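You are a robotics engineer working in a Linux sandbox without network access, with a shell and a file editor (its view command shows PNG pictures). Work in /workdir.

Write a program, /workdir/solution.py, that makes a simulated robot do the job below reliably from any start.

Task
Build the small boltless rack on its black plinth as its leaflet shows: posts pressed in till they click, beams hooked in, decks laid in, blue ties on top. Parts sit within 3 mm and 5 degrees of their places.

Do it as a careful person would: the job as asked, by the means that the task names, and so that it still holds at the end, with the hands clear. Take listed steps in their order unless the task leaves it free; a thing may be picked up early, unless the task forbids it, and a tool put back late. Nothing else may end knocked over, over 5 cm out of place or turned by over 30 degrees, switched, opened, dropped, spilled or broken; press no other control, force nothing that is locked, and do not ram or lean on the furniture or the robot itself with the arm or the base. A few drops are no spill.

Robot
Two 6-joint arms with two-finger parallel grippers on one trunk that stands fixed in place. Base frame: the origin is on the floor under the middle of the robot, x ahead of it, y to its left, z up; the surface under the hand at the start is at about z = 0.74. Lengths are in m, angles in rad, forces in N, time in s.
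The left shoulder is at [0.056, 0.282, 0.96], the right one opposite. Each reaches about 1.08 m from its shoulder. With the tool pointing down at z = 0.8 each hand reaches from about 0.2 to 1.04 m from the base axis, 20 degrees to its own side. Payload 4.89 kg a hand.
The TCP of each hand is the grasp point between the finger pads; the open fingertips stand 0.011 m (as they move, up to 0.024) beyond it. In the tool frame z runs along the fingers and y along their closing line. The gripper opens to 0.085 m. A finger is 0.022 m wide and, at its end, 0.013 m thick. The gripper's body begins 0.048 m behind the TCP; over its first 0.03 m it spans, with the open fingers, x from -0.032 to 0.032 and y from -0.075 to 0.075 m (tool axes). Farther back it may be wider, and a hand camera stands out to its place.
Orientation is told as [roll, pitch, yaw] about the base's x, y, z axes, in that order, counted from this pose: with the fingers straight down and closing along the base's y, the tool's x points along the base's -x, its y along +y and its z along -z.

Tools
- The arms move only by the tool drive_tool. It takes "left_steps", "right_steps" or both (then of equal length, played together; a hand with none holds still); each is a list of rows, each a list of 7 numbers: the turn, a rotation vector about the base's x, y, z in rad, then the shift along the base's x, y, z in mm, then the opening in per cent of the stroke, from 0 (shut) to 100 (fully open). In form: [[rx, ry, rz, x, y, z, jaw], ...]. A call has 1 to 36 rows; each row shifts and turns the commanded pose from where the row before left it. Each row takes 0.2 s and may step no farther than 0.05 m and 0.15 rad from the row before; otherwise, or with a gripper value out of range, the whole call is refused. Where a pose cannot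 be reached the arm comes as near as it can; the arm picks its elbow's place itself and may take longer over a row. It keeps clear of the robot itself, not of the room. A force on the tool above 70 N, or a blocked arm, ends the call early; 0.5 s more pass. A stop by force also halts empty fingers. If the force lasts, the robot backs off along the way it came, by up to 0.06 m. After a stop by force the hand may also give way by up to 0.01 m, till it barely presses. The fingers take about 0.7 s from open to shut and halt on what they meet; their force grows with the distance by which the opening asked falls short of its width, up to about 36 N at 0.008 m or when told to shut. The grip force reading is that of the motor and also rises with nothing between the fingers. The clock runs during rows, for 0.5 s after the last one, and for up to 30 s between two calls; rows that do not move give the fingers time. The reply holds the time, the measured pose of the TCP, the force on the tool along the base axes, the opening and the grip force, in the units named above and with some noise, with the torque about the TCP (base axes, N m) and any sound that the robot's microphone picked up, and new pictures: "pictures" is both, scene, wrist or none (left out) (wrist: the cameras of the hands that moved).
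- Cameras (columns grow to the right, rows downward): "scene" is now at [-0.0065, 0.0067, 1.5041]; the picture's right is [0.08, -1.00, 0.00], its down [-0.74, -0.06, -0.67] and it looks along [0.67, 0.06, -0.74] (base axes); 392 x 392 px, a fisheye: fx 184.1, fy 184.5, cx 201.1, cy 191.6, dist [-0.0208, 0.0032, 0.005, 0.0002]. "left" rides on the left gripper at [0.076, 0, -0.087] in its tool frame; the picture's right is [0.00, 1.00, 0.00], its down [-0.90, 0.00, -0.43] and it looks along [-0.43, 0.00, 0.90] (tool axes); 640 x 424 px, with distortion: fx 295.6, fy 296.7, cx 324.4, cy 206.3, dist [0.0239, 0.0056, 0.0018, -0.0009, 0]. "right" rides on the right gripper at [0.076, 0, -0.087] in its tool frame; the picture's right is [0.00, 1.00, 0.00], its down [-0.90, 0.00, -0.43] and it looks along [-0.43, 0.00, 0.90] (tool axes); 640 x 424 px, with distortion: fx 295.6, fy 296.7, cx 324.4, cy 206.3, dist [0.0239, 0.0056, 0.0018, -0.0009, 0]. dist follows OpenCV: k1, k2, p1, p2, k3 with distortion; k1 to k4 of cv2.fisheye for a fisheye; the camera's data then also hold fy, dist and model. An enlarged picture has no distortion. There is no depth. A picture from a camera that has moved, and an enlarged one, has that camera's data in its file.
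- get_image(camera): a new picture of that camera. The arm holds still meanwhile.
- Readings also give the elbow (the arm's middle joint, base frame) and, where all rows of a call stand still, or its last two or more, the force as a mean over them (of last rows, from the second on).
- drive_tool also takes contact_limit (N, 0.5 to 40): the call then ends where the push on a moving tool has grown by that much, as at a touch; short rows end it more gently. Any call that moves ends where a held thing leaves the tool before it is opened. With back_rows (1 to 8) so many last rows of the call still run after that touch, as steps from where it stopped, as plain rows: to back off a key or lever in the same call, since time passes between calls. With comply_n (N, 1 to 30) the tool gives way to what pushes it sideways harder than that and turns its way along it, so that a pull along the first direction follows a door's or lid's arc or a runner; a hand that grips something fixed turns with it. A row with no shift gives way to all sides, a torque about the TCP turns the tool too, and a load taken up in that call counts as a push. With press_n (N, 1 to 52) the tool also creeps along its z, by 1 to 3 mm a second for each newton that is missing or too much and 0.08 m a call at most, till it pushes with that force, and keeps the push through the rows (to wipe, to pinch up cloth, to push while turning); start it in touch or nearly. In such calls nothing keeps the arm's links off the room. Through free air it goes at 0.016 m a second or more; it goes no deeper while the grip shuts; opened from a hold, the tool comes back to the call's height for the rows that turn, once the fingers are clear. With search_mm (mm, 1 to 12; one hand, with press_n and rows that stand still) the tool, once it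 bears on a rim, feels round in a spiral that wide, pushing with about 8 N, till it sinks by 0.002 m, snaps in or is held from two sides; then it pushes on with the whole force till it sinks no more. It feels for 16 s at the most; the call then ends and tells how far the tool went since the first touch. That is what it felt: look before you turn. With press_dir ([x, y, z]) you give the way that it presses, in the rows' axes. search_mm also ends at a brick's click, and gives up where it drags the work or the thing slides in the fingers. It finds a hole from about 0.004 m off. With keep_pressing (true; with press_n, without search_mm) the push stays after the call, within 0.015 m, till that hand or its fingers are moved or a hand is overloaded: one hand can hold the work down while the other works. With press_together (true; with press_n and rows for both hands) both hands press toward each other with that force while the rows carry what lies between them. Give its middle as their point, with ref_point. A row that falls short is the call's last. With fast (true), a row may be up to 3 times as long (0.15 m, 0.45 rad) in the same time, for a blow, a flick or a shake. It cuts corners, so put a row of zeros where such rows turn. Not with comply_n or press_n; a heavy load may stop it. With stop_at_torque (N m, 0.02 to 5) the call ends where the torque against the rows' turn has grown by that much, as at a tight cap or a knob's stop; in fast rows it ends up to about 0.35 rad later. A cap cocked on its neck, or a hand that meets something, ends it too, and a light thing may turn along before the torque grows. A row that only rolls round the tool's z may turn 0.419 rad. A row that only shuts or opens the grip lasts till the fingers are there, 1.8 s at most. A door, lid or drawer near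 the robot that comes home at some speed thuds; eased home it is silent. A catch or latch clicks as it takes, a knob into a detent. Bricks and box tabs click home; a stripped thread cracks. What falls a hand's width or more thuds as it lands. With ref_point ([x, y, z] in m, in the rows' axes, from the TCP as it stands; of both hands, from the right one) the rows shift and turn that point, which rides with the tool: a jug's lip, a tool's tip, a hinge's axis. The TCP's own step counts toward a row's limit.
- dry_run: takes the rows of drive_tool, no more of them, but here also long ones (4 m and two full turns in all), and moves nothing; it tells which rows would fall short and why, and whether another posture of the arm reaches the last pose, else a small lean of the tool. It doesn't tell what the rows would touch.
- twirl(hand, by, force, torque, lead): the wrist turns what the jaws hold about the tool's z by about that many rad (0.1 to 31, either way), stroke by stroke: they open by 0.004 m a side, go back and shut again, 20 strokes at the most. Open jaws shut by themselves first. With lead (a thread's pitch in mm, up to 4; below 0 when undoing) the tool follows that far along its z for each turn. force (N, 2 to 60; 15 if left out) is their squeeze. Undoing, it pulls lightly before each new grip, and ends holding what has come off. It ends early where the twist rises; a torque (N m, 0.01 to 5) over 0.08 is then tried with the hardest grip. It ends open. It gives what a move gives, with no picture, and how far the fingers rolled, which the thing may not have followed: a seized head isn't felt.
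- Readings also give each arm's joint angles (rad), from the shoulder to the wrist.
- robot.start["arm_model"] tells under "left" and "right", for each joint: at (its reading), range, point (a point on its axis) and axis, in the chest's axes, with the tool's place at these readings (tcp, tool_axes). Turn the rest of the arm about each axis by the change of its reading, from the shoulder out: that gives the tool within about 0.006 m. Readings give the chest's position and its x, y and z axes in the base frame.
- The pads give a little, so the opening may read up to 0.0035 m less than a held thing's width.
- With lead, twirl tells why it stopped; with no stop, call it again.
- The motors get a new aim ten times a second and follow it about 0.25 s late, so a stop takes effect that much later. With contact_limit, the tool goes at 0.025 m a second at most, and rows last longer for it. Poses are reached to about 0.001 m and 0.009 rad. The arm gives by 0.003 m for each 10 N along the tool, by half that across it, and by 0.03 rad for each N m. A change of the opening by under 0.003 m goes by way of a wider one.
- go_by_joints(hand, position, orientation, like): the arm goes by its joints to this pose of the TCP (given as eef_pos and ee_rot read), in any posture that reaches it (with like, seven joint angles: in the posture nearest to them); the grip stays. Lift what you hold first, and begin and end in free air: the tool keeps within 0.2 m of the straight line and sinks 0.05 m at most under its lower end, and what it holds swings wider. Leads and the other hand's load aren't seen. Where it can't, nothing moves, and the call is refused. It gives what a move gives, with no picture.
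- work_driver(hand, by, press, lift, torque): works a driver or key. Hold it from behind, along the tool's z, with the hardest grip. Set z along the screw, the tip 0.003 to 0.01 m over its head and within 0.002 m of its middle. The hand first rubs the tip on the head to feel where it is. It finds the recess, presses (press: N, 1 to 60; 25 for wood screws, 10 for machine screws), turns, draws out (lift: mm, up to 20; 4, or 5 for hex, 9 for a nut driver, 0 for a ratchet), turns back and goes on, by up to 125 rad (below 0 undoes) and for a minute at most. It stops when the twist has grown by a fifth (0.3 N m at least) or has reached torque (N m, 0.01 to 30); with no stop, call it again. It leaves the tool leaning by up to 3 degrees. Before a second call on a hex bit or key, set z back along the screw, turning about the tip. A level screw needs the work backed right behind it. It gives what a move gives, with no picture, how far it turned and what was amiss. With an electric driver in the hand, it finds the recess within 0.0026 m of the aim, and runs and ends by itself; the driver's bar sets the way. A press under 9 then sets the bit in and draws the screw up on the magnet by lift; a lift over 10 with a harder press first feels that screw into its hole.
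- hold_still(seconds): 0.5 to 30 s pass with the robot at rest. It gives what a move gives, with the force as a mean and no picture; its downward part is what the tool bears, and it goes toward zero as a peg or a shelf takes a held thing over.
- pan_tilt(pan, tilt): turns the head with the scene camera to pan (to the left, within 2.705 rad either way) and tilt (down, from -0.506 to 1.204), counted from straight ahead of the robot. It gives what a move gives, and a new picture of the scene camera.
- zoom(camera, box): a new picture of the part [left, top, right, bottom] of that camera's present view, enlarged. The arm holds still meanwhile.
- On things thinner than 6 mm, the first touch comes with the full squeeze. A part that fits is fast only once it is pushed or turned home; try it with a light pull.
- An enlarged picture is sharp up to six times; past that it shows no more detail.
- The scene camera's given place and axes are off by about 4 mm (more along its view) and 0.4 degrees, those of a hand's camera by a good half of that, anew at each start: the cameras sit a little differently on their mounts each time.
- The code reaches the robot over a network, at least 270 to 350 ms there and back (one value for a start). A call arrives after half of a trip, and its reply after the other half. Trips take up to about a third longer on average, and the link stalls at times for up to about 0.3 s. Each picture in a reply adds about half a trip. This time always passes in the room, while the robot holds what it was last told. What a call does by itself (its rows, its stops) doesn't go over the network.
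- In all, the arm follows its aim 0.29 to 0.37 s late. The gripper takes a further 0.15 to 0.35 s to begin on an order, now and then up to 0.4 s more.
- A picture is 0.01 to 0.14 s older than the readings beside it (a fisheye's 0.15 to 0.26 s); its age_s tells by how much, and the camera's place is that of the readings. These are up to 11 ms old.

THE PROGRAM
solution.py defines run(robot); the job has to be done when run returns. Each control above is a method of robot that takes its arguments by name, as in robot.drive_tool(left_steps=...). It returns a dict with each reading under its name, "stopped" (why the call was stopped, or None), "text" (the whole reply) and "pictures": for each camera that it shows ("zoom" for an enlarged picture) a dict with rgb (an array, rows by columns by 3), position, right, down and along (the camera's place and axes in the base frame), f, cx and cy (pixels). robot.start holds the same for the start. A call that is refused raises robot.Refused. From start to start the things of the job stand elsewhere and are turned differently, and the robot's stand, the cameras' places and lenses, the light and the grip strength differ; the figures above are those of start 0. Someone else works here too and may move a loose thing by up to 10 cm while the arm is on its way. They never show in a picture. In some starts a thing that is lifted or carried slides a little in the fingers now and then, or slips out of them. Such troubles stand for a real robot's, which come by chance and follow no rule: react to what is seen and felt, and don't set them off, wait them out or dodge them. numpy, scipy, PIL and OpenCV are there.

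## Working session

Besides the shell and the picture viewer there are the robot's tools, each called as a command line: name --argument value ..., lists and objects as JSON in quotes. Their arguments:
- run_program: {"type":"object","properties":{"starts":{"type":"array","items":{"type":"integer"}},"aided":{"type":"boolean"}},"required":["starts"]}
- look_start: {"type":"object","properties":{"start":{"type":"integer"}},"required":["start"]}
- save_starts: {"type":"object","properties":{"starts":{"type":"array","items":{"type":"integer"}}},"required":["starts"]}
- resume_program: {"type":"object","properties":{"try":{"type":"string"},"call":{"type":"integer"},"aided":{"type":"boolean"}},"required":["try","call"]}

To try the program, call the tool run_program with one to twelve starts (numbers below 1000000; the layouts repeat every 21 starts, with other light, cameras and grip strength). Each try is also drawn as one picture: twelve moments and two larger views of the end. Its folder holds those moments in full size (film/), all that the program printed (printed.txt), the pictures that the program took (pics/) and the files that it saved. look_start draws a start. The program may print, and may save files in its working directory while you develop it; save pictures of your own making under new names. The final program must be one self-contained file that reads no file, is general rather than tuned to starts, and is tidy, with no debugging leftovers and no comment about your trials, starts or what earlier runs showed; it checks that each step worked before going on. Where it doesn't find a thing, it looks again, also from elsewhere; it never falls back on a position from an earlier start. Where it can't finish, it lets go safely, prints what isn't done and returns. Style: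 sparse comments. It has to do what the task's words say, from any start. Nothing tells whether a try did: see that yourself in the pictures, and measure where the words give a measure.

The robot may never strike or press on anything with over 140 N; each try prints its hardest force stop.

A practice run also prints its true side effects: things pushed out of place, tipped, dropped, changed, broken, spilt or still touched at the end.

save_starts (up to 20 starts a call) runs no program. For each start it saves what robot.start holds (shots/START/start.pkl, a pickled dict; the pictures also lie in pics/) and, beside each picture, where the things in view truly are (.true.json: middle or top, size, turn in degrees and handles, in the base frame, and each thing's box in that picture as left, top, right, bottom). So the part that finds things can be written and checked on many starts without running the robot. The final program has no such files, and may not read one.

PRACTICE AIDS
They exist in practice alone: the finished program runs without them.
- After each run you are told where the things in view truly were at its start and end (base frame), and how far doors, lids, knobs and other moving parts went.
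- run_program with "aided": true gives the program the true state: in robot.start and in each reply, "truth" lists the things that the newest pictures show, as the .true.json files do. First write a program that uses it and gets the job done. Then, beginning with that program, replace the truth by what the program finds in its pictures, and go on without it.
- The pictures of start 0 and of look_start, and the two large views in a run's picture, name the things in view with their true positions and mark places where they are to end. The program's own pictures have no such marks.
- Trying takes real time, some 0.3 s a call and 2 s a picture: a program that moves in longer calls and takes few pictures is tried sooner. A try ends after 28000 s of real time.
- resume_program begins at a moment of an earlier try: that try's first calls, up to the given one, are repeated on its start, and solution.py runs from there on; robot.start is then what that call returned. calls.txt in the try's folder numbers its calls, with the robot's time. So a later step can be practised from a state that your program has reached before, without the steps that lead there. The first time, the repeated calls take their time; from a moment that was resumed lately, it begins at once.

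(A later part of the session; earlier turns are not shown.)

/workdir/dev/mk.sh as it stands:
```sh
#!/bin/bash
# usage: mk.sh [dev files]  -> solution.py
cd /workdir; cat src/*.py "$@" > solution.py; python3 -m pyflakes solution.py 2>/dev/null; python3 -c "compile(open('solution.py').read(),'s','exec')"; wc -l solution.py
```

```bash
cd /workdir; cat src/70_find.py src/75_moves.py
```

```text
# ---------------------------------------------------------------- finding the parts

LONG_AXES = {'plinth': X, 'post': Z, 'beam': X, 'deck': X, 'tie': Y}
VOXEL = 5 * MM
LIKELY, SURE = 0.42, 0.6


def grid(*axes):
    return np.stack(np.meshgrid(*axes, indexing='ij'), -1)


def table_tone(views, centre):
    """The warmest of the common pale colours round this spot of the work surface."""
    spots = centre + grid(np.arange(-0.24, 0.24, 0.012), np.arange(-0.24, 0.24, 0.012), [0]).reshape(-1, 3)
    found = []
    for view in views:
        uv, inside = view.project(spots)
        found.append(tones(sample(cv2.blur(view.rgb, (3, 3)), uv[inside & ~view.hidden(spots)])))
    found = np.concatenate(found)
    trials = found[::len(found) // 400 + 1]
    alike = cdist(trials / [1, 1, 8], found / [1, 1, 8]) < 0.03
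    coolness = trials[:, 1] - trials[:, 0]
    counts = alike.sum(1) * ramp(coolness, -0.6, -0.45) * np.exp(-7 * np.maximum(coolness, -0.35))
    return np.median(found[alike[counts.argmax()]], 0)


def rod(axis, middle, length, girths):
    """Points along a slim part, and rows of points beside it and beyond its ends."""
    along, *across = np.roll(np.eye(3), -axis, 0)
    rows = [np.outer(np.linspace(-0.4, 0.4, 5) * length, along) + s * g * a for s in SIGNS for g, a in zip(girths, across)]
    ends = np.outer([-1, -1, 1, 1, 1], along) * (length / 2 + 11)
    return [(middle + p) * MM for p in (np.outer(np.linspace(-0.48, 0.48, 16) * length, along), np.concatenate(rows + [ends]))]


def plate(length, width, height):
    """Points within the rim of a flat part, and rows of points round it."""
    line, half = np.linspace(-0.8, 0.8, 5), np.array([length, width, 0]) / 2
    rim = np.concatenate([np.c_[line, s + 0 * line, 0 * line][:, order] for s in SIGNS for order in ([0, 1, 2], [1, 0, 2])])
    return [(height * Z + p) * MM for p in (np.r_[rim * (half - 6), rim[::2] * half / 2], rim * (half + 7))]


CORES = {'plinth': plate(260, 140, 14), 'deck': plate(180, 114, 10), 'post': rod(2, 102.5 * Z, 205, (22, 22)),
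         'beam': rod(0, 20 * Z, 203, (15, 20)), 'tie': rod(1, 14 * Z, 130, (22, 21))}


class Votes:
    """For each voxel of a block, the share of the views in which it has the colour of each kind of part."""

    def __init__(self, views, corner, size, barred=()):
        cells = grid(*(np.arange(1.5 * VOXEL, s, 4 * VOXEL) for s in size))
        coarse = apply(corner, cells.reshape(-1, 3))
        fine = grid(*[(np.arange(4) - 1.5) * VOXEL] * 3).reshape(-1, 3) @ corner[:3, :3].T
        wanted = distance_to(barred, coarse[:, None], 0) > 0
        total = np.zeros((len(coarse), 64, len(KINDS) + 1), np.float32)
        weight = np.full((len(coarse), 64, 1), 0.3, np.float32)
        for view in views:
            seen = view.project(coarse)[1] & wanted
            seen[seen] = ~view.hidden(coarse[seen])
            uv, inside = view.project(coarse[seen, None] + fine)
            total[seen] += view.likeness(uv) * inside[..., None]
            weight[seen] += inside[..., None]
        votes = (total / weight).reshape(cells.shape[:3] + (4, 4, 4, -1)).transpose(6, 0, 3, 1, 4, 2, 5)
        votes = votes.reshape(-1, *4 * np.array(cells.shape[:3]))
        self.corner, self.table = corner, votes[-1, :, :, 0]
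        self.votes = dict(zip(KINDS, votes))

    def clutter(self, points):
        """How sure it is that something other than bare table is under each point."""
        places = np.moveaxis(apply(inverse(self.corner), points), -1, 0)[:2] / VOXEL
        return ramp(ndimage.map_coordinates(self.table, places, order=1), 0.25, 0.1)

    def score(self, kind, poses):
        """How well the part's colour fills it, and not its surroundings, in each pose."""
        inner, outer = (ndimage.map_coordinates(self.votes[kind], apply(inverse(self.corner) @ poses, p).T / VOXEL, order=1)
                        for p in CORES[kind])
        sides = (outer ** 2).reshape(-1, 5, len(poses)).mean(1)
        return inner.mean(0) ** 2 - 0.6 * sides.mean(0) - 0.3 * sides.max(0)

    def best_apart(self, kind, poses, count, apart):
        poses = poses[np.argsort(-self.score(kind, poses))[:3000]]
        axes, middles = poses[:, :3, :3] @ LONG_AXES[kind], apply(poses, SHAPES[kind].middle[None])[:, 0]
        kept, left = [], np.ones(len(poses), bool)
        while left.any() and len(kept) < count:
            i = left.argmax()
            kept.append(i)
            away = middles - middles[i]
            away -= 0.8 * np.outer(away @ axes[i], axes[i])
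            left &= norm(away) + 0.05 * norm(np.cross(axes, axes[i])) > apart
        return poses[kept]

    def guesses(self, kind, count, rng, tries=30000):
        """The best poses for a kind of part: drawn at random round the votes, then improved by trial."""
        middle, inner, votes = SHAPES[kind].middle, CORES[kind][0], self.votes[kind] ** 2
        flat = kind in ('plinth', 'deck')
        chance = np.maximum(votes - (0 if flat else ndimage.uniform_filter(votes, 13)), 0).astype(float) ** 3 + 1e-12
        if kind != 'post':
            chance[:, :, 8:] *= 0.05
        seeds = np.c_[np.unravel_index(rng.choice(chance.size, tries, p=chance.ravel() / chance.sum()), chance.shape)]
        tilts = rng.choice([0, 0, 0, 90, 90, *range(55, 90, 5)], tries) * DEG * (kind == 'post')
        R = turn(np.outer(rng.uniform(0, 2 * np.pi, tries), Z)) @ turn(np.outer(tilts, X))
        poses = pose(apply(self.corner, seeds * VOXEL) - (R @ rng.choice(inner, tries)[..., None])[..., 0], R)
        poses[rng.random(tries) < {'plinth': 1, 'deck': 0.8}.get(kind, 0), 2, 3] = TABLE_Z
        freedom = np.array([0, 0, 1, 1, 1, 0]) if kind == 'plinth' else 1
        for keep, size in zip((200, 160, 120, 80, 80, 60, 60, 40, 40), (1, 1, 1, 0.6, 0.6, 0.4, 0.4, 0.25, 0.15)):
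            poses = np.repeat(self.best_apart(kind, poses, keep, 0.012), 40, 0)
            steps = rng.normal(size=(len(poses), 6)) * (rng.random((len(poses), 6)) < 0.5) * freedom * size
            steps[::40] = 0
            axes = poses[:, :3, :3] @ LONG_AXES[kind] * (not flat)
            spin, shift = (s + k * axes * dot(axes, s)[:, None] for s, k in zip(np.split(steps, 2, 1), (-1, 2.5)))
            R = turn(0.07 * spin) @ poses[:, :3, :3]
            poses = pose(apply(poses, middle[None])[:, 0] + 0.005 * shift - R @ middle, R)
            poses = poses[self.score(kind, poses).reshape(-1, 40).argmax(1) + np.arange(0, len(poses), 40)]
        return self.best_apart(kind, poses, count, 0.02)


def variants(kind, T):
    """The ways a part may lie along the line that its colour fills."""
    core = CORES[kind][0].mean(0)
    along = T[:3, :3] @ LONG_AXES[kind]
    if kind == 'deck':
        return []
    if kind == 'post' and abs(along[2]) > 0.9:
        foot = apply(T, core) - core
        foot[2] = np.clip(foot[2], TABLE_Z, TABLE_Z + 18 * MM)
        return [flat_pose(*foot, heading(T[:, 0]) + yaw * DEG) for yaw in range(0, 180, 30)]
    aside = unit(np.cross(Z, along))
    up = np.cross(along, aside)
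    lying = {'post': [np.c_[aside, up, along], np.c_[-aside, up, -along]], 'beam': [np.c_[along, aside, up]],
             'tie': [np.c_[-aside, along, up]]}[kind]
    rolls = np.arange(4) * (45 if kind == 'post' else 90) * DEG
    return [pose(apply(T, core) - R @ core, R) for R in (turn(along * roll) @ R for R in lying for roll in rolls)]


def levelled(part):
    """Takes out a tilt that is only noise; tells whether the part stands level."""
    tilt = np.cross(part.pose[:3, 2], Z)
    stands = part.pose[2, 2] > np.cos((2.5 if part.kind in ('post', 'deck') else 12) * DEG) and abs(part.pose[2, 0]) < 0.04
    if stands:
        part.pose = turned(part.pose, unit(tilt) * np.arcsin(norm(tilt)), part.middle)
    return stands


def best_fit(kind, poses, views, reaches, freedom, others):
    """Fits the edges from each of these poses; gives the part that the views bear out best."""
    tried = [Part(kind, T) for T in poses]
    for part in tried:
        fit([part], views, reaches, freedom, others)
    points = apply(np.array([p.pose for p in tried]), SHAPES[kind].points)
    sunk = 0.1 * (distance_to([p.solid for p in others], points, 0) < -3 * MM)
    sunk += 0.3 * ramp(TABLE_Z - points[..., 2].min(1), 4 * MM, 12 * MM)
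    return tried[np.argmax([edge_support(p, views, others)[0] + 0.1 * (p.pose[2, 2] > 0.99) for p in tried] - sunk)]


def resting(part):
    return on_table(part) if part.kind == 'plinth' else level(part) if levelled(part) else free(part)


def pin_down(guess, views, others, stages=((9, 6, 4), (6, 4, 3), (5, 4, 3, 2))):
    """The exact pose of a part that is known roughly."""
    kind, T, others = guess.kind, guess.pose, [p for p in others if p is not guess]
    views = [v for v in views if v.project(apply(T, CORES[kind][0]))[1].mean() > 0.2]
    for reaches in stages:
        along = T[:3, :3] @ LONG_AXES[kind]
        poses = [shifted(T, s * 9 * MM * along) for s in (0, -1, 1)] + variants(kind, T)
        T = best_fit(kind, poses, views, reaches, resting, others).pose
    return Part(kind, min((T, T @ HALF_TURN), key=lambda twin: gap(twin, guess.pose)[1]))


def contrast(part, views, others):
    """How much more the part has its colour than what is seen on either side of it."""
    inner, found = apply(part.pose, CORES[part.kind][0]), [np.zeros(12)]
    for view in views:
        aside = unit(np.cross(part.pose[:3, :3] @ LONG_AXES[part.kind], inner - view.pose[:3, 3]))
        uv, inside = view.project(inner + np.multiply.outer([0, -1, 1], aside * (0.125 if part.kind == 'deck' else 0.021)))
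        likeness = view.likeness(uv)[..., KINDS.index(part.kind)]
        found.append((likeness[0] - 0.8 * likeness[1:].max(0))[inside.all(0) & ~view.hidden(inner, others)])
    return np.concatenate(found).mean()


def merit(part, views, others):
    others = [p for p in others if p is not part]
    return edge_support(part, views, others)[0] + 0.4 * min(contrast(part, views, others), 0.5)


def overlap(part, others, margin=3 * MM):
    inner = apply(part.pose, CORES[part.kind][0])
    return np.mean(distance_to([p.solid for p in others], inner[:, None], 0) < margin) > 0.36


def find_plinth(views, rng):
    votes = Votes(views, pose((0.42, -0.55, TABLE_Z + 9 * MM)), (0.8, 1.05, 0.02))
    T = votes.guesses('plinth', 1, rng)
    if votes.score('plinth', T)[0] < 0.3:
        return None
    return Part('plinth', T[0] @ (HALF_TURN if T[0, 0, 1] < 0 else np.eye(4)))


def best_parts(parts, least, count, others):
    """Up to so many of the parts with more than the least merit, none of them in another's place."""
    chosen = []
    for part in sorted(parts, key=lambda p: -p.merit):
        if part.merit > least and len(chosen) < count and not overlap(part, others + chosen):
            chosen.append(part)
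    return chosen


def find_parts(views, votes, fixed, decoys, earlier, wanted, rng):
    """Looks for the wanted parts, first where they were seen earlier, then anywhere but at a decoy of their kind."""
    for part in earlier:
        fit([part], views, (4, 3, 2), resting, fixed + earlier)
        part.merit = merit(part, views, fixed + earlier) if edge_support(part, views, fixed + earlier)[1] > 60 else 0.5
    found = best_parts(earlier, SURE, len(earlier), fixed)
    for kind in ('deck', 'beam', 'tie', 'post'):
        found = [p for p in found if p.kind != kind]
        rivals, barred = ([p for p in parts if p.kind == kind] for parts in (earlier, decoys))
        others, guesses = fixed + found, []
        for number in range(27):
            sure = best_parts(rivals, SURE, wanted[kind], others)
            if len(sure) == wanted[kind]:
                break
            if number % 9 == 0:
                guesses = [Part(kind, T) for T in votes.guesses(kind, 30, rng)]
                guesses.sort(key=lambda p: contrast(p, views, others) + votes.score(kind, p.pose[None])[0])
            guesses = [p for p in guesses if not overlap(p, others + sure) and not overlap(p, barred, 12 * MM)]
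            if guesses:
                part = pin_down(guesses.pop(), views, others + sure)
                part.merit = 0 if overlap(part, barred, 12 * MM) else merit(part, views, others + sure)
                rivals.append(part)
        found += best_parts(rivals, LIKELY, wanted[kind], others)
    return found


# ---------------------------------------------------------------- moving about and looking

PARKED_EYE = np.array([0.50, 0.46, 1.17])
UNSEEN = Shape([box(1600, (-450, 400), (0, 235))], 1e3)


def corners(low, high):
    return np.array(list(itertools.product(*zip(low, high))))


def backed_off(tool, share=1.0):
    return shifted(tool, -share * BACK_OFF * tool[:3, 2])


def camera_poses(eye, target, rolls):
    """Tool poses that put the camera at the eye, with the target well clear of the fingers in the picture."""
    along = unit(target - eye)
    right = unit(np.cross(Z, along * [1, 1, 0] + 1e-4 * X))
    C = pose(eye, np.c_[right, np.cross(along, right), along])
    return C @ pose(rotation=turn(np.outer(rolls, Z)) @ turn(-9 * DEG * X)) @ inverse(CAMERA_IN_TOOL)


class Worker:
    """Moves the arms among the things that are known."""

    def __init__(self, robot):
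        self.rig = Rig(robot)
        self.rng = np.random.default_rng(0)
        self.rack, self.built, self.loose, self.unseen = None, [], [], True

    def rack_solids(self, slots):
        return [(SHAPES['plinth'], self.rack.pose)] + [(SHAPES[s.kind], self.rack.pose @ s.pose) for s in slots]

    def solids(self, arm):
        other = self.rig.other(arm)
        return ([p.solid for p in self.loose if p is not arm.load] + (self.rack_solids(self.built) if self.rack else []) +
                [other.body.balls(other.tool) + [0, 0, 0, 0.004]])

    @property
    def zones(self):
        if self.rack is None:
            return [(UNSEEN, flat_pose(0.9, 0, TABLE_Z, -90 * DEG))]
        return [(BACKDROP, self.rack.pose)] + [(UNSEEN, self.rack.pose)] * self.unseen

    def travel(self, arm, goal):
        path = PathFinder(arm.body, arm.aim, goal, self.solids(arm), self.zones).path(self.rng)
        if path is None:
            raise Trouble(f'no free way for the {arm.name} arm')
        arm.trail = []
        stop = arm.follow(path, still=1)
        self.check_load(arm)
        if stop:
            raise Trouble(f'the {arm.name} arm was stopped on its way')
        arm.trail = [goal]

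    def glide(self, arm, goal):
        """A straight, careful move that is noted, so that the hand can go back the same way."""
        stop = arm.slide(goal, 6 * MM, contact_limit=5, still=1)
        self.check_load(arm)
        if stop:
            raise Trouble(f'the {arm.name} hand met something')
        arm.trail.append(goal)

    def withdraw(self, arm):
        while arm.trail:
            arm.slide(arm.trail.pop(), 4 * MM, contact_limit=12, still=1)

    def check_load(self, arm):
        if arm.load and arm.width < 1.5 * MM:
            part, arm.load = arm.load, None
            self.loose.remove(part)
            arm.trail = [backed_off(arm.aim)]
            raise Trouble(f'the {part.kind} slipped out of the fingers')

    def park(self, arm):
        """Draws the arm back to where it is out of the way and its camera watches the rack."""
        target = (self.rack.pose[:3, 3] if self.rack else np.array([0.85, 0, TABLE_Z])) + 0.1 * Z
        goal = camera_poses(PARKED_EYE * [1, arm.side, 1] + 0.15 * X * bool(arm.load), target, [0])[0]
        if gap(arm.aim, goal)[0] > 0.02 or gap(arm.aim, goal)[1] > 0.1:
            self.travel(arm, goal)
        if arm.opening < STROKE and not arm.load:
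            arm.set_jaws(STROKE)

    def look_from(self, arm, eye, target):
        """A picture of the target from the eye, or from as near to it as the arm gets."""
        home = PARKED_EYE * [1, arm.side, 1] + 0.05 * Z
        for share in np.arange(0, 1, 0.1):
            poses = camera_poses(eye + share * (home - eye), target, np.arange(-180, 180, 15) * DEG)
            room = arm.body.room(poses, self.solids(arm), self.zones)
            poses = poses[(room > [0.04, 0.02, 0.015]).all(1)]
            if len(poses):
                self.travel(arm, poses[np.argmin(poses[:, 2, 2] + 0.12 * poses[:, 0, 0])])
                return arm.look()
        return arm.look()
```

```bash
cd /workdir; cat src/78_plan.py
```

```text
# ---------------------------------------------------------------- choosing what to move

Transfer = namedtuple('Transfer', 'cost arm part grasp width way_out way_in slot taker', defaults=(None, None))
STEPS = rack_steps()
SLOTS = [slot for step in STEPS for slot in step]
HOPELESS = 25
MEETING_POINT = np.array([0.67, 0, 1.02])


def blocked(kind, poses, solids):
    """Whether a part would run into one of the solids along these poses."""
    poses = np.concatenate([between(A, B, 8 * MM) for A, B in zip(poses, poses[1:])])
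    return distance_to(solids, apply(poses, CORES[kind][0]), 0).min() < 2 * MM


def hindmost(slots):
    return [s for s in slots if not any(other.behind(s) for other in slots)]


def resting_poses(kind):
    """The ways a part can lie on a level surface, with its middle over the origin."""
    rolls = [turn(LONG_AXES[kind] * quarter * 90 * DEG) for quarter in {'deck': [0], 'beam': [0, 1, 3]}.get(kind, range(4))]
    turns = [np.eye(3)] + [turn(90 * DEG * X) @ R for R in rolls[::2]] if kind == 'post' else rolls
    shape = SHAPES[kind]
    return np.array([pose(-(R @ shape.middle) * [1, 1, 0] - Z * (shape.points @ R[2]).min(), R) for R in turns])


class Planner(Worker):
    def rates(self, part, ways, built, loose):
        """For each arm, the costs and ways of all grasps at one end of a transfer."""
        others = [p.solid for p in loose if p is not part]
        ways = [way._replace(cost=way.cost + HOPELESS * blocked(part.kind, way.poses, others)) for way in ways]
        solids = self.rack_solids(built) + others + part.bumps
        return [best_rates(arm.side, part.kind, ways, solids, self.zones) for arm in self.rig.arms]

    def cheapest(self, part, picks, places, slot=None):
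        grasps = GRASPS[part.kind]
        costs = np.array([pick[0] + place[0] for pick, place in zip(picks, places)]) + grasps.costs + part.shunned
        a, i = np.unravel_index(costs.argmin(), costs.shape)
        return Transfer(min(costs[a, i], HOPELESS), self.rig.arms[a], part, grasps.poses[i], grasps.widths[i],
                        picks[a][1][i], places[a][1][i], slot)

    def pick_cost(self, part, built, loose):
        rates = self.rates(part, ways_out(part), built, loose)
        return min(HOPELESS, *(np.min(costs + GRASPS[part.kind].costs + part.shunned) for costs, _ in rates))

    def open_slots(self, kind):
        return [s for s in SLOTS if s.kind == kind and s not in self.built]

    def state_before(self, slot):
        """What will be built, and what of other kinds will still lie about, when it is this slot's turn."""
        earlier = SLOTS[:SLOTS.index(slot)]
        later_kinds = {s.kind for s in SLOTS if s not in earlier} - {slot.kind}
        return {*self.built, *earlier}, [p for p in self.loose if p.kind in later_kinds]

    def later_costs(self, parts, slots):
        """What it will cost to bring each of the parts to each of the slots."""
        costs = np.zeros((len(parts), len(slots)))
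        for j, slot in enumerate(slots if len(parts) > 1 else ()):
            state = self.state_before(slot)
            places = self.rates(parts[0], ways_in(slot, self.rack.pose), *state)
            for i, part in enumerate(parts):
                costs[i, j] = self.cheapest(part, self.rates(part, ways_out(part), *state), places).cost
        return costs

    def at_risk(self, step):
        """Parts of other kinds that this step would put out of reach."""
        near = [p for p in self.loose if p.kind != step[0].kind and norm(p.middle - self.rack.middle) < 0.33]
        after = [self.pick_cost(p, self.built + step, []) for p in near]
        return [p for p, cost in zip(near, after) if cost > 10 and cost > self.pick_cost(p, self.built, []) + 4]

    def hindrance(self, risky, built, loose):
        return sum(self.pick_cost(p, self.built + built, loose) - self.pick_cost(p, self.built, []) for p in risky)

    def cost_without(self, blocker, transfer):
        part, loose = transfer.part, [p for p in self.loose if p is not blocker]
        ends = ways_out(part), ways_in(transfer.slot, self.rack.pose)
        return self.cheapest(part, *(self.rates(part, ways, self.built, loose) for ways in ends)).cost

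    def next_transfer(self, step):
        """The best move for the open slots of a step, bearing in mind the parts that come after."""
        parts, slots = [p for p in self.loose if p.kind == step[0].kind], self.open_slots(step[0].kind)
        if not parts:
            raise Trouble(f'no loose {step[0].kind} is to be seen')
        later, risky, options = self.later_costs(parts, slots), self.at_risk(step), []
        harm = {s: self.hindrance(risky, [s], []) for s in hindmost(step)}
        for i, part in enumerate(parts):
            picks = self.rates(part, ways_out(part), self.built, self.loose)
            relief = self.hindrance(risky, [], [part])
            for slot in harm:
                places = self.rates(part, ways_in(slot, self.rack.pose), self.built, self.loose)
                transfer = self.cheapest(part, picks, places, slot)
                rest = np.delete(np.delete(later, i, 0), slots.index(slot), 1)
                total = 0.9 * transfer.cost + rest[linear_sum_assignment(rest)].sum() + harm[slot] - relief
                options.append((total + 999 * (transfer.cost == HOPELESS), transfer))
        transfer = min(options, key=lambda option: option[0])[1]
        first = [(p, HOPELESS) for p in risky if harm[transfer.slot] > 2 or len(step) == 1]
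        first += [(p, cost - 2) for p, cost in [*zip(parts, later.min(1)), (transfer.part, transfer.cost)] if cost > 12]
        if transfer.cost == HOPELESS:
            ends = [transfer.part.middle, (self.rack.pose @ transfer.slot.pose)[:3, 3]]
            near = sorted(self.loose, key=lambda p: cdist([p.middle], ends).min())[:5]
            first += [(p, HOPELESS) for p in near if self.cost_without(p, transfer) < HOPELESS]
        for part, least in first:
            if self.pick_cost(part, self.built, self.loose) > 14:
                detour = self.drag(part)
            else:
                detour = self.detour(part, least, part in parts) or least > 20 and self.handover(part, hindmost(step))
            if detour:
                return detour
        if transfer.cost == HOPELESS:
            raise Trouble(f'no way to bring a {transfer.slot.kind} to its place')
        return transfer

    def free_spots(self, part, rests, briefly):
        """Poses in which the part can rest on bare table, the handiest first; for a short while also on the plinth."""
        count, corner, shape = 6000, self.votes.corner, part.shape
        room = ndimage.distance_transform_edt(self.votes.table > 0.55) * VOXEL
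        places = apply(corner, self.rng.random((count, 3)) * [*room.shape, 0] * VOXEL) * [1, 1, 0] + TABLE_Z * Z
        on_plinth = np.arange(count) < 40 * briefly
        places[on_plinth] = apply(self.rack.pose, self.rng.uniform(-1, 1, (on_plinth.sum(), 3)) * [0.03, 0.02, 0] + PLINTH_TOP * MM * Z)
        poses = pose(places, turn(np.outer(self.rng.uniform(0, 2 * np.pi, count), Z))) @ self.rng.choice(rests, count)
        under = apply(inverse(corner) @ poses, shape.points[::9]).T[:2] / VOXEL
        poses = poses[on_plinth | (ndimage.map_coordinates(room, under, order=1).min(0) > 0.009)]
        solids = self.rack_solids(self.built) + [p.solid for p in self.loose if p is not part]
        poses = poses[distance_to(solids, apply(shifted(poses, 8 * MM * Z), shape.points[::3]), 0) > 7 * MM]
        return poses[np.argsort(poses[:, 0, 3] - 20 * poses[:, 2, 3] + self.rng.uniform(0, 0.3, len(poses)))]

    def detour(self, part, least, briefly):
        """A transfer to a free spot from which the part can be built in, if that costs less than the given least."""
        picks, best = self.rates(part, ways_out(part), self.built, self.loose), None
        states = [(self.state_before(s), s) for s in self.open_slots(part.kind)]
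        onward = [(state, self.rates(part, ways_in(slot, self.rack.pose), *state)) for state, slot in states]
        rests = resting_poses(part.kind)
        for T in self.free_spots(part, rests[1:] if part.kind == 'post' else rests[:1], briefly)[:70]:
            ways = [Way([T, shifted(T, LIFT * Z)])]
            transfer = self.cheapest(part, picks, self.rates(part, ways, self.built, self.loose))
            if transfer.cost < least:
                cost = transfer.cost + min(self.cheapest(Part(part.kind, T), self.rates(part, ways, *state), places).cost
                                           for state, places in onward)
                if cost < least:
                    best, least = transfer, cost
        return best

    def meetings(self, part, arms, costs, count=4000):
        """Pairs of grasps, each with a pose in free air where both arms reach the part so; the cheapest first."""
        poses = GRASPS[part.kind].poses
        chosen = [self.rng.choice(len(c), count, p=np.exp(-c) / np.exp(-c).sum()) for c in costs]
        between_hands = unit(sum(poses[i, :3, 2] for i in chosen))
        R = turn(unit(np.cross(between_hands, -Z)) * np.arccos(-between_hands[:, 2:]))
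        R = turn(self.rng.normal(0, 0.25, (count, 3))) @ turn(np.outer(self.rng.uniform(0, 2 * np.pi, count), Z)) @ R
        middles = self.rng.normal(MEETING_POINT, 0.04, (count, 3))
        T = pose(middles - R @ part.shape.middle, R)
        fine = [(linkage(arm.side, G)[0] > 0.04) & (G[:, 1, 2] * arm.side < -0.3)
                for arm, G in zip(arms, (T @ poses[i] for i in chosen))]
        total = np.where(np.all(fine, 0), sum(c[i] for c, i in zip(costs, chosen)), np.inf)
        total += 25 * np.maximum(OVER_TABLE_X - middles[:, 0], 0)
        return [(total[k], T[k], [i[k] for i in chosen]) for k in np.argsort(total)[:250] if total[k] < HOPELESS]

    def handover(self, part, slots):
        """A transfer that ends in free air, where the other hand takes the part by a grasp that serves better."""
        grasps, options = GRASPS[part.kind], []
        picks = self.rates(part, ways_out(part), self.built, self.loose)
        places = [self.rates(part, ways_in(s, self.rack.pose), self.built, self.loose) for s in slots if s.kind == part.kind]
        put_down = np.where(grasps.poses[:, 2, 2] < -0.8, 6, np.inf)
        solids = self.rack_solids(self.built) + [p.solid for p in self.loose if p is not part]
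        for a in (0, 1):
            arms = self.rig.arms[a], self.rig.arms[1 - a]
            costs = grasps.costs + [picks[a][0] + part.shunned, np.min([put_down] + [p[1 - a][0] for p in places], 0)]
            for cost, T, (i, j) in self.meetings(part, arms, costs) if costs[0].min() < HOPELESS else ():
                holds = [(arm, grasps.poses[k], grasps.widths[k]) for arm, k in zip(arms, (i, j))]
                for (arm, G, width), (other, H, other_width) in (holds, holds[::-1]):
                    balls = Body(other.side, other_width).balls(T @ H) * [1, 1, 1, 1.3] + [0, 0, 0, 6 * MM]
                    cost += rate(arm.side, one_grasp(G, width), Way([T]), solids + [balls], self.zones)[0]
                taker = Transfer(0, arms[1], part, *holds[1][1:], None, None)
                options.append(Transfer(cost, arms[0], part, *holds[0][1:], picks[a][1][i], Way([T]), None, taker))
        return min((t for t in options if t.cost < HOPELESS), key=lambda t: t.cost, default=None)

    def drag(self, part):
        """A pull over the table, with the shut fingertips, that brings a part to where it can be gripped."""
        rest = [p for p in self.loose if p is not part]
        others, options = self.rack_solids(self.built) + [p.solid for p in rest], []
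        line, outline = apply(part.pose, CORES[part.kind][0]), apply(part.pose, part.shape.points[::5])
        along = heading(part.pose[:3, :3] @ LONG_AXES[part.kind])
        for angle, length in itertools.product(np.arange(0, 360, 30) * DEG, (0.02, 0.04, 0.07, 0.11, 0.16)):
            shift = length * turn((along + angle) * Z)[:, 0]
            swept = outline + np.outer(np.arange(0, length, 6 * MM), unit(shift))[:, None]
            fresh = swept[cdist(swept.reshape(-1, 3)[:, :2], outline[:, :2]).min(1).reshape(swept.shape[:2]) > 10 * MM]
            if distance_to(others, swept, 0).min() > min(distance_to(others, outline, 0), 5 * MM) - 2 * MM:
                cost = self.pick_cost(Part(part.kind, shifted(part.pose, shift)), self.built, rest)
                cost += length * (15 + 30 * abs(np.sin(angle))) + min(self.votes.clutter(fresh).sum() / 10, 8)
                options.append((cost, shift))
        fingertips, best = pushers(0 * Z), None
        for (cost, shift), point in itertools.product(sorted(options, key=lambda option: option[0])[:6], line[1::2]):
            top = next(p for p in point + np.outer(np.arange(0, 0.1, MM), Z)
                       if part.shape.distance(apply(inverse(part.pose), p)) > 0)
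            course = [flat_pose(*(top + share * shift), along) for share in np.linspace(0, 1, 6)]
            ways = Way(course, 0, 0), Way(course[::-1], 0, 0)
            for arm in self.rig.arms:
                costs = sum(rate(arm.side, fingertips, way, others + part.bumps, self.zones) for way in ways)
                total = cost + costs.min() / 2 + 25 * norm(point - part.middle - 0.02 * unit(shift))
                if total < (best.cost if best else HOPELESS):
                    touch = inverse(part.pose) @ course[0] @ fingertips.poses[costs.argmin()]
                    best = Transfer(total, arm, part, touch, 0, None, Way([shifted(part.pose, shift)]))
        return best

    def rate_held(self, arm, way):
        return rate(arm.side, one_grasp(inverse(arm.held), arm.width), way, self.solids(arm)[:-1], self.zones)[0] + way.cost

    def onward(self, arm, slots):
        """Where the load can go as it is held: into one of these slots, or else onto a free spot."""
        part = arm.load
        options = [(way, slot) for slot in slots if slot.kind == part.kind for way in ways_in(slot, self.rack.pose)]
        options += [(Way([T, shifted(T, LIFT * Z)], 8 + 3 * T[0, 3]), None)
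                    for T in self.free_spots(part, resting_poses(part.kind), len(options) > 0)[:300]]
        costs = [self.rate_held(arm, way) for way, _ in options]
        if not np.isfinite(costs).any():
            raise Trouble(f'no place to put the {part.kind} down')
        return Transfer(min(costs), arm, part, inverse(arm.held), arm.width, None, *options[np.argmin(costs)])

    def shun(self, transfer):
        """Makes the grasps that are like this one dearer."""
        moves = inverse(transfer.grasp) @ GRASPS[transfer.part.kind].poses
        alike = (moves[:, 0, 0] > 0.95) & (moves[:, 1, 1] > 0.95) & (norm(moves[:, :3, 3]) < 0.02)
        transfer.part.shunned = transfer.part.shunned + 2.5 * alike
```

```bash
cd /workdir; cat src/80_job.py
```

```text
# ---------------------------------------------------------------- the job

LOOKOUTS = {'left': [((-0.26, -0.22, 0.46), (-0.24, -0.04, 0.04)), ((-0.42, 0.0, 0.42), (-0.22, 0.03, 0.05)),
                     ((-0.06, -0.10, 0.44), (-0.25, 0.0, 0.05))],
            'right': [((0.10, -0.24, 0.46), (0.08, -0.08, 0.0)), ((0.33, -0.06, 0.42), (0.10, -0.06, 0.0))]}
MORE_LOOKOUTS = {'left': [((-0.20, 0.04, 0.38), (-0.12, 0.12, 0)), ((-0.02, -0.32, 0.36), (0, 0, 0.03)),
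                          ((-0.42, -0.24, 0.38), (-0.38, -0.14, 0))],
                 'right': [((0.20, 0.04, 0.38), (0.10, 0.12, 0)), ((0.30, -0.26, 0.38), (0.26, -0.14, 0))]}
HEAD_TILES = [((-0.42, -0.28, 0), (-0.05, 0.15, 0.1)), ((-0.2, -0.25, 0), (0.2, 0.1, 0.1)), ((0.0, -0.3, 0), (0.4, 0.12, 0))]
TABLE_MIDDLE = np.array([0.82, 0, TABLE_Z])
DEEP_ENOUGH = {'post': 10 * MM, 'beam': 8 * MM, 'deck': 3.5 * MM, 'tie': 6 * MM}
PUSHES = {'post': (4, 7, 11, 16), 'beam': (4, 7), 'deck': (4, 7), 'tie': (4, 7, 11, 16)}
SMALL_SLIPS = np.r_[np.zeros((1, 3)), 9 * np.eye(3), -9 * np.eye(3)]
LARGE_SLIPS = np.r_[SMALL_SLIPS, grid((-14, 0, 14), (0, 14), (-45, -30, -15, 0, 15, 30, 45)).reshape(-1, 3)]
MOST_MOVES, MOST_SETBACKS = 80, 14
ASIDES = [(0, 0), (0, 0), (0, 1.2), (0, -1.2), (1.2, 0), (-1.2, 0), (0, 2.2), (0, -2.2)]


def stray(kind, A, B):
    """How far apart any point of a part is between two poses."""
    return norm(apply(A, SHAPES[kind].points) - apply(B, SHAPES[kind].points)).max()


class Builder(Planner):
    silent, amiss, phantoms = 0, (), ()

    @property
    def free_arms(self):
        return [arm for arm in self.rig.arms if not arm.load]

    @property
    def step(self):
        """The leaflet's step that is under way, or its last."""
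        return next((step for step in STEPS if not set(step) <= set(self.built)), STEPS[-1])

    def set_built(self, slots):
        self.built = slots
        boxes = [SHAPES['plinth'].boxes] + [SHAPES[s.kind].boxes + np.r_[np.tile(s.pose[:3, 3], 2), 0, 0] for s in slots]
        self.rack.shape = Shape(np.concatenate(boxes), 3.5, np.concatenate(boxes)[:, 7])

    def watch(self, arm, points):
        """Pictures of these points from the hand, the head and the other hand."""
        views = [arm.look(), self.rig.zoom(points), self.rig.zoom(points, self.rig.other(arm))]
        return [v for v in views if v]

    # -------------------------------------------------------- surveying

    def look_round(self, lookouts, wander):
        """Pictures of the whole work surface; with wander, from places a little off the usual ones."""
        views = [self.rig.zoom(apply(self.rack.pose, corners(*tile))) for tile in HEAD_TILES]
        for arm in self.free_arms:
            for eye, target in lookouts[arm.name]:
                eye, target = np.array([eye, target]) + wander * self.rng.uniform(-1, 1, (2, 3)) * [1, 1, 0.2]
                views.append(self.look_from(arm, *apply(self.rack.pose, np.array([eye, target]))))
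            self.park(arm)
            views.append(arm.look())
        return [v for v in views if v]

    def first_look(self):
        """Finds the plinth and learns how the cameras sit and how they see colour."""
        rig = self.rig
        rig.turn_head(TABLE_MIDDLE + 0.04 * Z)
        rough = [rig.zoom(TABLE_MIDDLE + corners((-0.25, -0.35, 0), (0.25, 0.3, 0)))]
        for views in (rough, [arm.look() for arm in rig.arms]):
            for view in views:
                view.camera.table_tone = table_tone([view], TABLE_MIDDLE)
            self.rack = self.rack or find_plinth(views, self.rng)
        if self.rack is None:
            raise Trouble('the plinth is not to be seen')
        views = self.look_round(LOOKOUTS, 0)
        for camera in rig.cameras:
            camera.table_tone = table_tone([v for v in views if v.camera is camera], self.rack.pose[:3, 3])
        by_head, by_hands = (find_plinth([v for v in views if (v.camera is rig.head) == head], self.rng) for head in (True, False))
        if by_head and by_hands:
            seen, true = (unit(apply(inverse(rig.scene.pose), p.middle)) for p in (by_head, by_hands))
            rig.head.error = rig.head.error + np.r_[np.cross(seen, true), 0, 0, 0]
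        self.rack = by_hands or self.rack
        fit([self.rack], views, (8, 6, 4, 3, 2, 2), on_table, cameras=rig.cameras)
        return views

    def locate_rack(self, views):
        fit([self.rack], views, (8, 5, 3, 2), on_table, self.loose)
        if edge_support(self.rack, views, self.loose)[0] < 0.3:
            found = find_plinth(views, self.rng)
            if found is None:
                raise Trouble('the plinth is not to be seen')
            self.rack.pose = found.pose
            fit([self.rack], views, (8, 6, 4, 3, 2), on_table)

    def locate_parts(self, views):
        """Finds the loose parts; tells whether all of them are seen for sure."""
        held = [arm.load for arm in self.rig.arms if arm.load]
        wanted = Counter(s.kind for s in SLOTS if s not in self.built) - Counter(p.kind for p in held)
        decoys = [*self.phantoms, *(Part(s.kind, self.rack.pose @ s.pose) for s in self.built)]
        earlier, corner = [p for p in self.loose if p not in held], self.rack.pose @ pose((-0.54, -0.42, 2 * MM))
        self.votes = Votes(views, corner, (1.06, 0.78, 0.24), [(BACKDROP, self.rack.pose)])
        found = find_parts(views, self.votes, [self.rack, *held], decoys, earlier, wanted, self.rng)
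        fit([self.rack, *found], views, (4, 3, 2, 2), resting, held, self.rig.cameras)
        self.loose = held + found
        return sum(p.merit > SURE for p in found) == sum(wanted.values())

    def survey(self, wander):
        """Takes stock of the rack and of all the parts that are not built in."""
        first = not self.rig.head.settled
        for arm in self.rig.arms:
            self.withdraw(arm)
        for arm in self.rig.arms:
            self.park(arm)
        self.unseen = True
        views = self.first_look() if first else self.look_round(LOOKOUTS, wander)
        self.locate_rack(views)
        if not self.locate_parts(views):
            views += self.look_round(MORE_LOOKOUTS, wander)
            self.locate_parts(views)
        if first:
            for camera in self.rig.cameras:
                camera.settle()
        self.unseen = False
        self.note('survey', len(self.built), len(views), *['%s %.2f' % (p.kind[0], p.merit) for p in self.loose], views=views)
        for slot in self.step:
            if slot in self.built:
                self.accept(slot, *self.misfit(slot, views), 4 * MM)
        if len(self.built) == len(SLOTS):
            self.amiss = [slot for slot in SLOTS if self.misfit(slot, views)[1] > 6 * MM]

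    def misfit(self, slot, views):
        """A built part as the views show it, and how far that is from its place."""
        rest = copy.copy(self)
        rest.rack = copy.copy(self.rack)
        rest.set_built([s for s in self.built if s is not slot])
        place = self.rack.pose @ slot.pose
        others = [rest.rack, *self.loose]
        part = best_fit(slot.kind, [place, shifted(place, 5 * MM * Z)], views, (4, 3, 2, 1.5), seated, others)
        support, count = edge_support(part, views, others)
        self.note('misfit', slot.name, inverse(place) @ part.pose, support, count)
        return part, stray(slot.kind, part.pose, place) if support > 0.2 or count < 150 else np.inf

    def accept(self, slot, part, error, tolerance):
        """Counts a part as loose again if it is too far from its place."""
        if error > tolerance:
            self.set_built([s for s in self.built if s is not slot])
            self.loose.append(part)
            raise Trouble(f'the {slot.name} does not sit right')

    # -------------------------------------------------------- picking up

    def relocate(self, arm, part):
        before = part.pose
        views, known = self.watch(arm, apply(part.pose, part.shape.points)), [self.rack, *self.loose]
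        part.pose = pin_down(part, views, known, ((7, 5, 3), (5, 3, 2, 2))).pose
        self.note('prelook', inverse(before) @ part.pose, edge_support(part, views, known)[0], merit(part, views, known), views=views)
        if edge_support(part, views, known)[0] < 0.3:
            self.loose.remove(part)
            self.phantoms += (Part(part.kind, before),) * int(part.merit < SURE)
            raise Trouble(f'the {part.kind} is not where it was')

    def approach(self, transfer):
        """Brings the open hand before the part and looks closely; gives the grip, or None if the plan no longer fits."""
        arm, part, before = transfer.arm, transfer.part, transfer.part.pose
        grip = grips(transfer.way_out, transfer.grasp)[0]
        self.park(self.rig.other(arm))
        loaded = Body(arm.side, transfer.width, (part.shape, inverse(transfer.grasp)))
        carry = PathFinder(loaded, shifted(grip, LIFT * Z), transfer.way_in.poses[-1] @ transfer.grasp,
                           [s for s in self.solids(arm) if s[1] is not before], self.zones)
        if carry.path(self.rng) is None:
            self.shun(transfer)
            return None
        arm.set_jaws(transfer.width + transfer.way_out.jaw_room)
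        self.travel(arm, backed_off(grip))
        self.relocate(arm, part)
        return part.pose @ inverse(before) @ grip if stray(part.kind, before, part.pose) < 5 * MM else None

    def grasp(self, transfer, grip):
        """Moves in and shuts the fingers, a little short if they meet something; gives the part's pose in the tool."""
        arm, kind = transfer.arm, transfer.part.kind
        held = inverse(transfer.grasp)
        self.glide(arm, backed_off(grip, 0.7))
        arm.trim(0 * Z, 1.2 * MM)
        if arm.slide(grip, 6 * MM, contact_limit=4, still=1):
            short = 2 * MM - (inverse(grip) @ arm.tool)[2, 3]
            if short > 8 * MM:
                tips = np.outer(SIGNS, (arm.width / 2 + 6.5 * MM) * Y) + (fingertip(arm.width) + 6 * MM) * Z
                transfer.part.bumps.append(np.c_[apply(arm.tool, tips), [8 * MM] * 2])
                raise Trouble(f'something is in the way to the {kind}')
            held = shifted(held, short * Z)
            arm.slide(backed_off(grip, short / BACK_OFF))
        arm.trim(0 * Z, 1.2 * MM)
        opening = arm.opening
        arm.set_jaws(0)
        self.note('grasp', arm=arm)
        if abs(arm.width - transfer.width) > 4 * MM or arm.width < 1.5 * MM:
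            arm.set_jaws(opening)
            raise Trouble(f'the fingers missed the {kind}')
        arm.trail = []
        return held

    def pull(self, transfer):
        """Drags a part over the table under the shut fingertips."""
        arm, part = transfer.arm, transfer.part
        touch, shift = part.pose @ transfer.grasp, (transfer.way_in.poses[0] - part.pose)[:3, 3]
        self.park(self.rig.other(arm))
        arm.set_jaws(0)
        self.travel(arm, backed_off(touch))
        self.glide(arm, shifted(touch, 8 * MM * Z))
        arm.trim(0 * Z)
        if arm.slide(shifted(touch, -7 * MM * Z), 2 * MM, contact_limit=3, still=1):
            start = arm.tool
            arm.slide(shifted(arm.aim, -1.5 * MM * Z), still=1)
            self.note('pressed', arm=arm)
            arm.slide(shifted(arm.aim, shift), 4 * MM, contact_limit=10, still=1)
            self.note('pulled', arm=arm)
            part.pose = shifted(part.pose, (arm.tool - start)[:3, 3] * [1, 1, 0])
            part.start_afresh()
        arm.trail = [backed_off(arm.aim), shifted(arm.aim, 5 * MM * Z)]
        self.withdraw(arm)
        self.relocate(arm, part)

    def take(self, transfer, grip):
        arm, part = transfer.arm, transfer.part
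        arm.held, arm.load, grip = self.grasp(transfer, grip), part, arm.aim
        stop = arm.slide(shifted(arm.aim, LIFT * Z), 6 * MM, contact_limit=15, still=1)
        self.check_load(arm)
        if stop:
            arm.slide(grip, 2 * MM, contact_limit=20)
            self.let_go(arm)
            raise Trouble(f'the {part.kind} does not come free')

    # -------------------------------------------------------- putting in

    def measure(self, arm):
        """Finds from pictures how the load sits in the fingers and where the rack is."""
        part, tool = arm.load, arm.tool
        points = apply(part.pose, part.shape.points)
        views = self.watch(arm, np.r_[points + 0.025 * (Y + Z), points - 0.025 * (Y + Z)])
        others = [p for p in self.loose if p is not part]
        before, rack = part.pose, self.rack.pose
        for slips in (SMALL_SLIPS, LARGE_SLIPS):
            guesses = [tool @ pose((x * MM, 0, z * MM), turn(a * DEG * Y)) @ arm.held for x, z, a in slips]
            part.pose = best_fit(part.kind, guesses, views, (9, 6, 4, 3), lambda p: pinched(p, tool), [self.rack, *others]).pose
            if edge_support(part, views, [self.rack, *others])[0] > 0.42:
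                break
        fit([self.rack, part], views, (4, 3, 2, 1.5, 1.5), lambda p: pinched(p, tool) if p is part else on_table(p),
            others, [v.camera for v in views])
        supports = [edge_support(p, views, [self.rack, *self.loose]) for p in (part, self.rack)]
        self.note('measure', inverse(before) @ part.pose, inverse(rack) @ self.rack.pose, *np.ravel(supports), views=views)
        if any(support < 0.25 and count > 150 for support, count in supports):
            raise Trouble(f'the {part.kind} or the rack is not where it was')
        arm.held = inverse(tool) @ part.pose

    def grip_at(self, arm, place):
        """The tool pose that holds the load at this place in the rack's frame."""
        return self.rack.pose @ place @ inverse(arm.held)

    def load_place(self, arm):
        return inverse(self.rack.pose) @ arm.tool @ arm.held

    def line_up(self, arm, place):
        self.glide(arm, self.grip_at(arm, place))
        arm.trim(arm.held[:3, 3])

    def nudge(self, arm, place, step, limit):
        """Moves the load toward this place till it touches something; tells whether it did."""
        stop = arm.slide(self.grip_at(arm, place), step, contact_limit=limit, still=1)
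        self.note('nudge', place, arm=arm)
        self.check_load(arm)
        return bool(stop)

    def thread(self, arm, outside, inside):
        """Takes a beam in between the posts: its right end first, then, with that on its post, the left end."""
        askew = turned(outside, Z * (inside[1, 3] - outside[1, 3] - 7 * MM) / 0.2, outside[:3, 3] - 0.1 * X)
        offset = -2.5 * MM
        self.line_up(arm, shifted(outside, offset * X))
        while self.nudge(arm, shifted(askew, offset * X), 2 * MM, 3.5) and offset > -6 * MM:
            offset -= 2 * MM
            self.nudge(arm, shifted(outside, offset * X), 3 * MM, 8)
        for offset in np.arange(1.2, 5.5, 0.8) * MM:
            if self.nudge(arm, shifted(askew, offset * X), 0.6 * MM, 3):
                offset = self.load_place(arm)[0, 3] - askew[0, 3] + 0.5 * MM
            if not self.nudge(arm, shifted(inside, offset * X), 2 * MM, 5) or self.load_place(arm)[1, 3] > inside[1, 3] - 5 * MM:
                return
        raise Trouble('the beam does not go between the posts')

    def between_posts(self, arm, place):
        """The place, shifted along the beam to midway between the touches on the two posts."""
        place, touches = shifted(place, (self.load_place(arm) - place)[0, 3] * X), []
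        self.nudge(arm, place, 2 * MM, 5)
        for side in SIGNS:
            self.nudge(arm, shifted(place, side * 5 * MM * X), 0.6 * MM, 2.5)
            touches.append((self.load_place(arm) - place)[0, 3])
        return shifted(place, np.mean(touches) * X)

    def press(self, arm, goal, limits):
        """Presses down toward the goal, harder in stages, till it clicks or is held up well short."""
        heard = len(self.rig.heard)
        for limit in limits:
            arm.slide(shifted(goal, -(1 + 0.5 * limit) * MM * Z), 2 * MM, contact_limit=limit, still=1)
            self.note('press', limit, (arm.tool - goal)[2, 3] * 1000, arm=arm)
            self.check_load(arm)
            if 'leant on' in self.rig.heard[heard:]:
                raise Trouble(f'the {arm.name} arm touched something')
            if 'snap' in self.rig.heard[heard:] or limit > limits[0] and (arm.tool - goal)[2, 3] > 7 * MM:
                return

    def insert(self, arm, seat, hover):
        """Lowers the load into its seat, a little aside if it meets a rim."""
        kind, clicks = arm.load.kind, self.rig.clicks
        corners_of_seat = apply(seat, arm.load.shape.points)
        self.measure(arm)
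        for aside in ASIDES:
            aside = np.r_[aside if kind in ('post', 'tie') else (0, sum(aside)), 0] * MM
            start = self.between_posts(arm, shifted(hover, aside)) if kind == 'beam' else shifted(hover, aside)
            self.line_up(arm, start)
            self.press(arm, self.grip_at(arm, shifted(seat, (start - hover)[:3, 3])), PUSHES[kind])
            if self.rig.clicks > clicks:
                return
            self.measure(arm)
            height = (apply(self.load_place(arm), arm.load.shape.points) - corners_of_seat)[:, 2].max()
            self.note('height', height * 1000)
            if height < DEEP_ENOUGH[kind]:
                return
            arm.slide(self.grip_at(arm, start), 3 * MM, contact_limit=10, still=1)
        raise Trouble(f'the {kind} does not go in')

    def push_home(self, slot):
        """Pushes with the shut fingers on top of a part, or of the tie that caps it; gives the arm that did."""
        place = self.rack.pose @ slot.pose
        pile = [slot] + [s for s in self.built if s.kind == 'tie' and s.pose[0, 3] == slot.pose[0, 3]]
        top = pile[-1].pose[2, 3] + SHAPES[pile[-1].kind].high[:, 2].max()
        ways, way = pushers((top - slot.pose[2, 3]) * Z), Way([place, shifted(place, 22 * MM * Z)], 0, 0)
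        solids = self.rack_solids([s for s in self.built if s not in pile]) + [p.solid for p in self.loose]
        costs = [rate(arm.side, ways, way, solids, self.zones) + 0.3 * (gap(arm.aim, place)[0] > 0.25) for arm in self.rig.arms]
        a, i = np.unravel_index(np.argmin(costs), np.shape(costs))
        arm, goal = self.rig.arms[a], place @ ways.poses[i]
        if not np.isfinite(costs[a][i]):
            raise Trouble(f'no way to push the {slot.name} home')
        self.park(self.rig.other(arm))
        arm.set_jaws(0)
        self.travel(arm, shifted(goal, 22 * MM * Z))
        arm.trim(0 * Z)
        self.press(arm, goal, (5, 10, 16, 24))
        self.withdraw(arm)
        return arm

    def click_posts(self):
        """Pushes on the posts, the newest first, till as many clicks hold as there are posts."""
        posts = [s for s in self.built if s.kind == 'post']
        for slot in posts[::-1]:
            if self.rig.clicks + self.silent < len(posts):
                self.push_home(slot)
        self.silent = max(0, len(posts) - self.rig.clicks)

    def inspect(self, arm, slot):
        views = self.watch(arm, apply(self.rack.pose @ slot.pose, SHAPES[slot.kind].points))
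        fit([self.rack], views, (3, 2), on_table, self.loose)
        self.note('placed', self.rig.clicks, views=views)
        return self.misfit(slot, views)

    def bring(self, arm, way):
        """Carries the load to where it hovers over its seat."""
        hover, *outer = (inverse(self.rack.pose) @ T for T in way.poses[1:])
        kind, held = arm.load.kind, arm.held
        self.travel(arm, self.grip_at(arm, outer[-1]))
        for place, following in zip(outer[::-1], [*outer[-2::-1], hover]):
            self.measure(arm)
            if stray(kind, held, arm.held) > 7 * MM and not np.isfinite(self.rate_held(arm, way)):
                raise Trouble(f'the {kind} has slid too far in the fingers')
            if kind == 'beam' and following is hover:
                self.thread(arm, place, hover)
            else:
                self.line_up(arm, place)
                self.glide(arm, self.grip_at(arm, following))

    def build_in(self, transfer):
        arm, slot = transfer.arm, transfer.slot
        seat, hover = (inverse(self.rack.pose) @ T for T in transfer.way_in.poses[:2])
        if stray(slot.kind, self.load_place(arm), hover) > 25 * MM:
            self.bring(arm, transfer.way_in)
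        self.insert(arm, seat, hover)
        self.loose.remove(self.let_go(arm))
        self.set_built(self.built + [slot])
        part, error = self.inspect(arm, slot)
        if 2 * MM < error < DEEP_ENOUGH[slot.kind] and slot.kind != 'deck':
            part, error = self.inspect(self.push_home(slot), slot)
        self.accept(slot, part, error, 2.5 * MM)

    def set_down(self, transfer):
        arm, (spot, above) = transfer.arm, transfer.way_in.poses
        self.travel(arm, above @ inverse(arm.held))
        with suppress(Trouble):
            self.measure(arm)
            self.glide(arm, above @ inverse(arm.held))
        if arm.load:
            arm.slide(shifted(spot, -8 * MM * Z) @ inverse(arm.held), 2 * MM, contact_limit=3)
            self.let_go(arm).start_afresh()

    def hand_over(self, transfer):
        giver, part, taking = transfer.arm, transfer.part, transfer.taker
        taker = taking.arm
        self.travel(giver, transfer.way_in.poses[0] @ transfer.grasp)
        self.measure(giver)
        taker.set_jaws(taking.width + JAW_ROOM)
        grip = part.pose @ taking.grasp
        if taker.body.room(grip[None], [Body(giver.side, giver.width).balls(giver.tool)])[0, 0] < 5 * MM:
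            raise Trouble(f'the {part.kind} has slid too far in the fingers')
        self.travel(taker, backed_off(grip))
        self.measure(giver)
        held = self.grasp(taking, part.pose @ taking.grasp)
        self.let_go(giver)
        taker.load, taker.held = part, held
        self.park(giver)

    def let_go(self, arm):
        part, arm.load = arm.load, None
        arm.set_jaws(arm.width + JAW_ROOM)
        arm.trail = [backed_off(arm.aim)]
        self.withdraw(arm)
        return part

    def note(self, *args, **kwargs):
        pass

    # -------------------------------------------------------- the whole

    def deliver(self, transfer):
        if transfer.slot:
            self.build_in(transfer)
        elif transfer.taker:
            self.hand_over(transfer)
        else:
            self.set_down(transfer)

    def move_one(self, tries_with_load):
        """Brings one part a step further."""
        slots = [s for s in self.step if s not in self.built]
        for arm in self.rig.arms:
            if arm.load:
                transfer = self.onward(arm, hindmost(slots) if tries_with_load < 2 else [])
                self.note('onward', transfer=transfer)
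                return self.deliver(transfer)
        transfer = self.next_transfer(slots)
        self.note('transfer', transfer=transfer)
        if not transfer.width:
            return self.pull(transfer)
        try:
            grip = self.approach(transfer)
            if grip is not None:
                self.take(transfer, grip)
                self.deliver(transfer)
        except Trouble:
            self.shun(transfer)
            raise

    def work(self):
        """Goes through the leaflet; after a setback, and at the end, it takes stock anew."""
        setbacks, tries_with_load, fresh = 0, 0, False
        for _ in range(MOST_MOVES):
            try:
                if not fresh:
                    self.survey(0.06 * bool(setbacks))
                    fresh = True
                elif len(self.built) < len(SLOTS):
                    self.move_one(tries_with_load)
                    self.click_posts()
                    fresh = len(self.built) < len(SLOTS)
                else:
                    return
            except Trouble as trouble:
                print('Setback:', trouble)
                setbacks, fresh = setbacks + 1, False
                tries_with_load = tries_with_load + 1 if len(self.free_arms) < 2 else 0
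                if setbacks > MOST_SETBACKS:
                    return

    def stand_clear(self):
        for arm in self.rig.arms:
            with suppress(Trouble):
                self.withdraw(arm)
                if arm.load:
                    self.set_down(self.onward(arm, []))
                self.park(arm)


def run(robot):
    builder = Builder(robot)
    builder.work()
    builder.stand_clear()
    missing = [slot.name for slot in SLOTS if slot not in builder.built or slot in builder.amiss]
    missing += ['the click of a post'] * bool(builder.silent)
    print('Not done: ' + ', '.join(missing) if missing else 'The rack is built.')
```

```bash
cd /workdir; dev/mk.sh dev/log.py; df -h /workdir | tail -1; du -sh runs
```

```text
2025 solution.py
/dev/vda        252G  6.5G   75G   8% /
5.1G	runs
```

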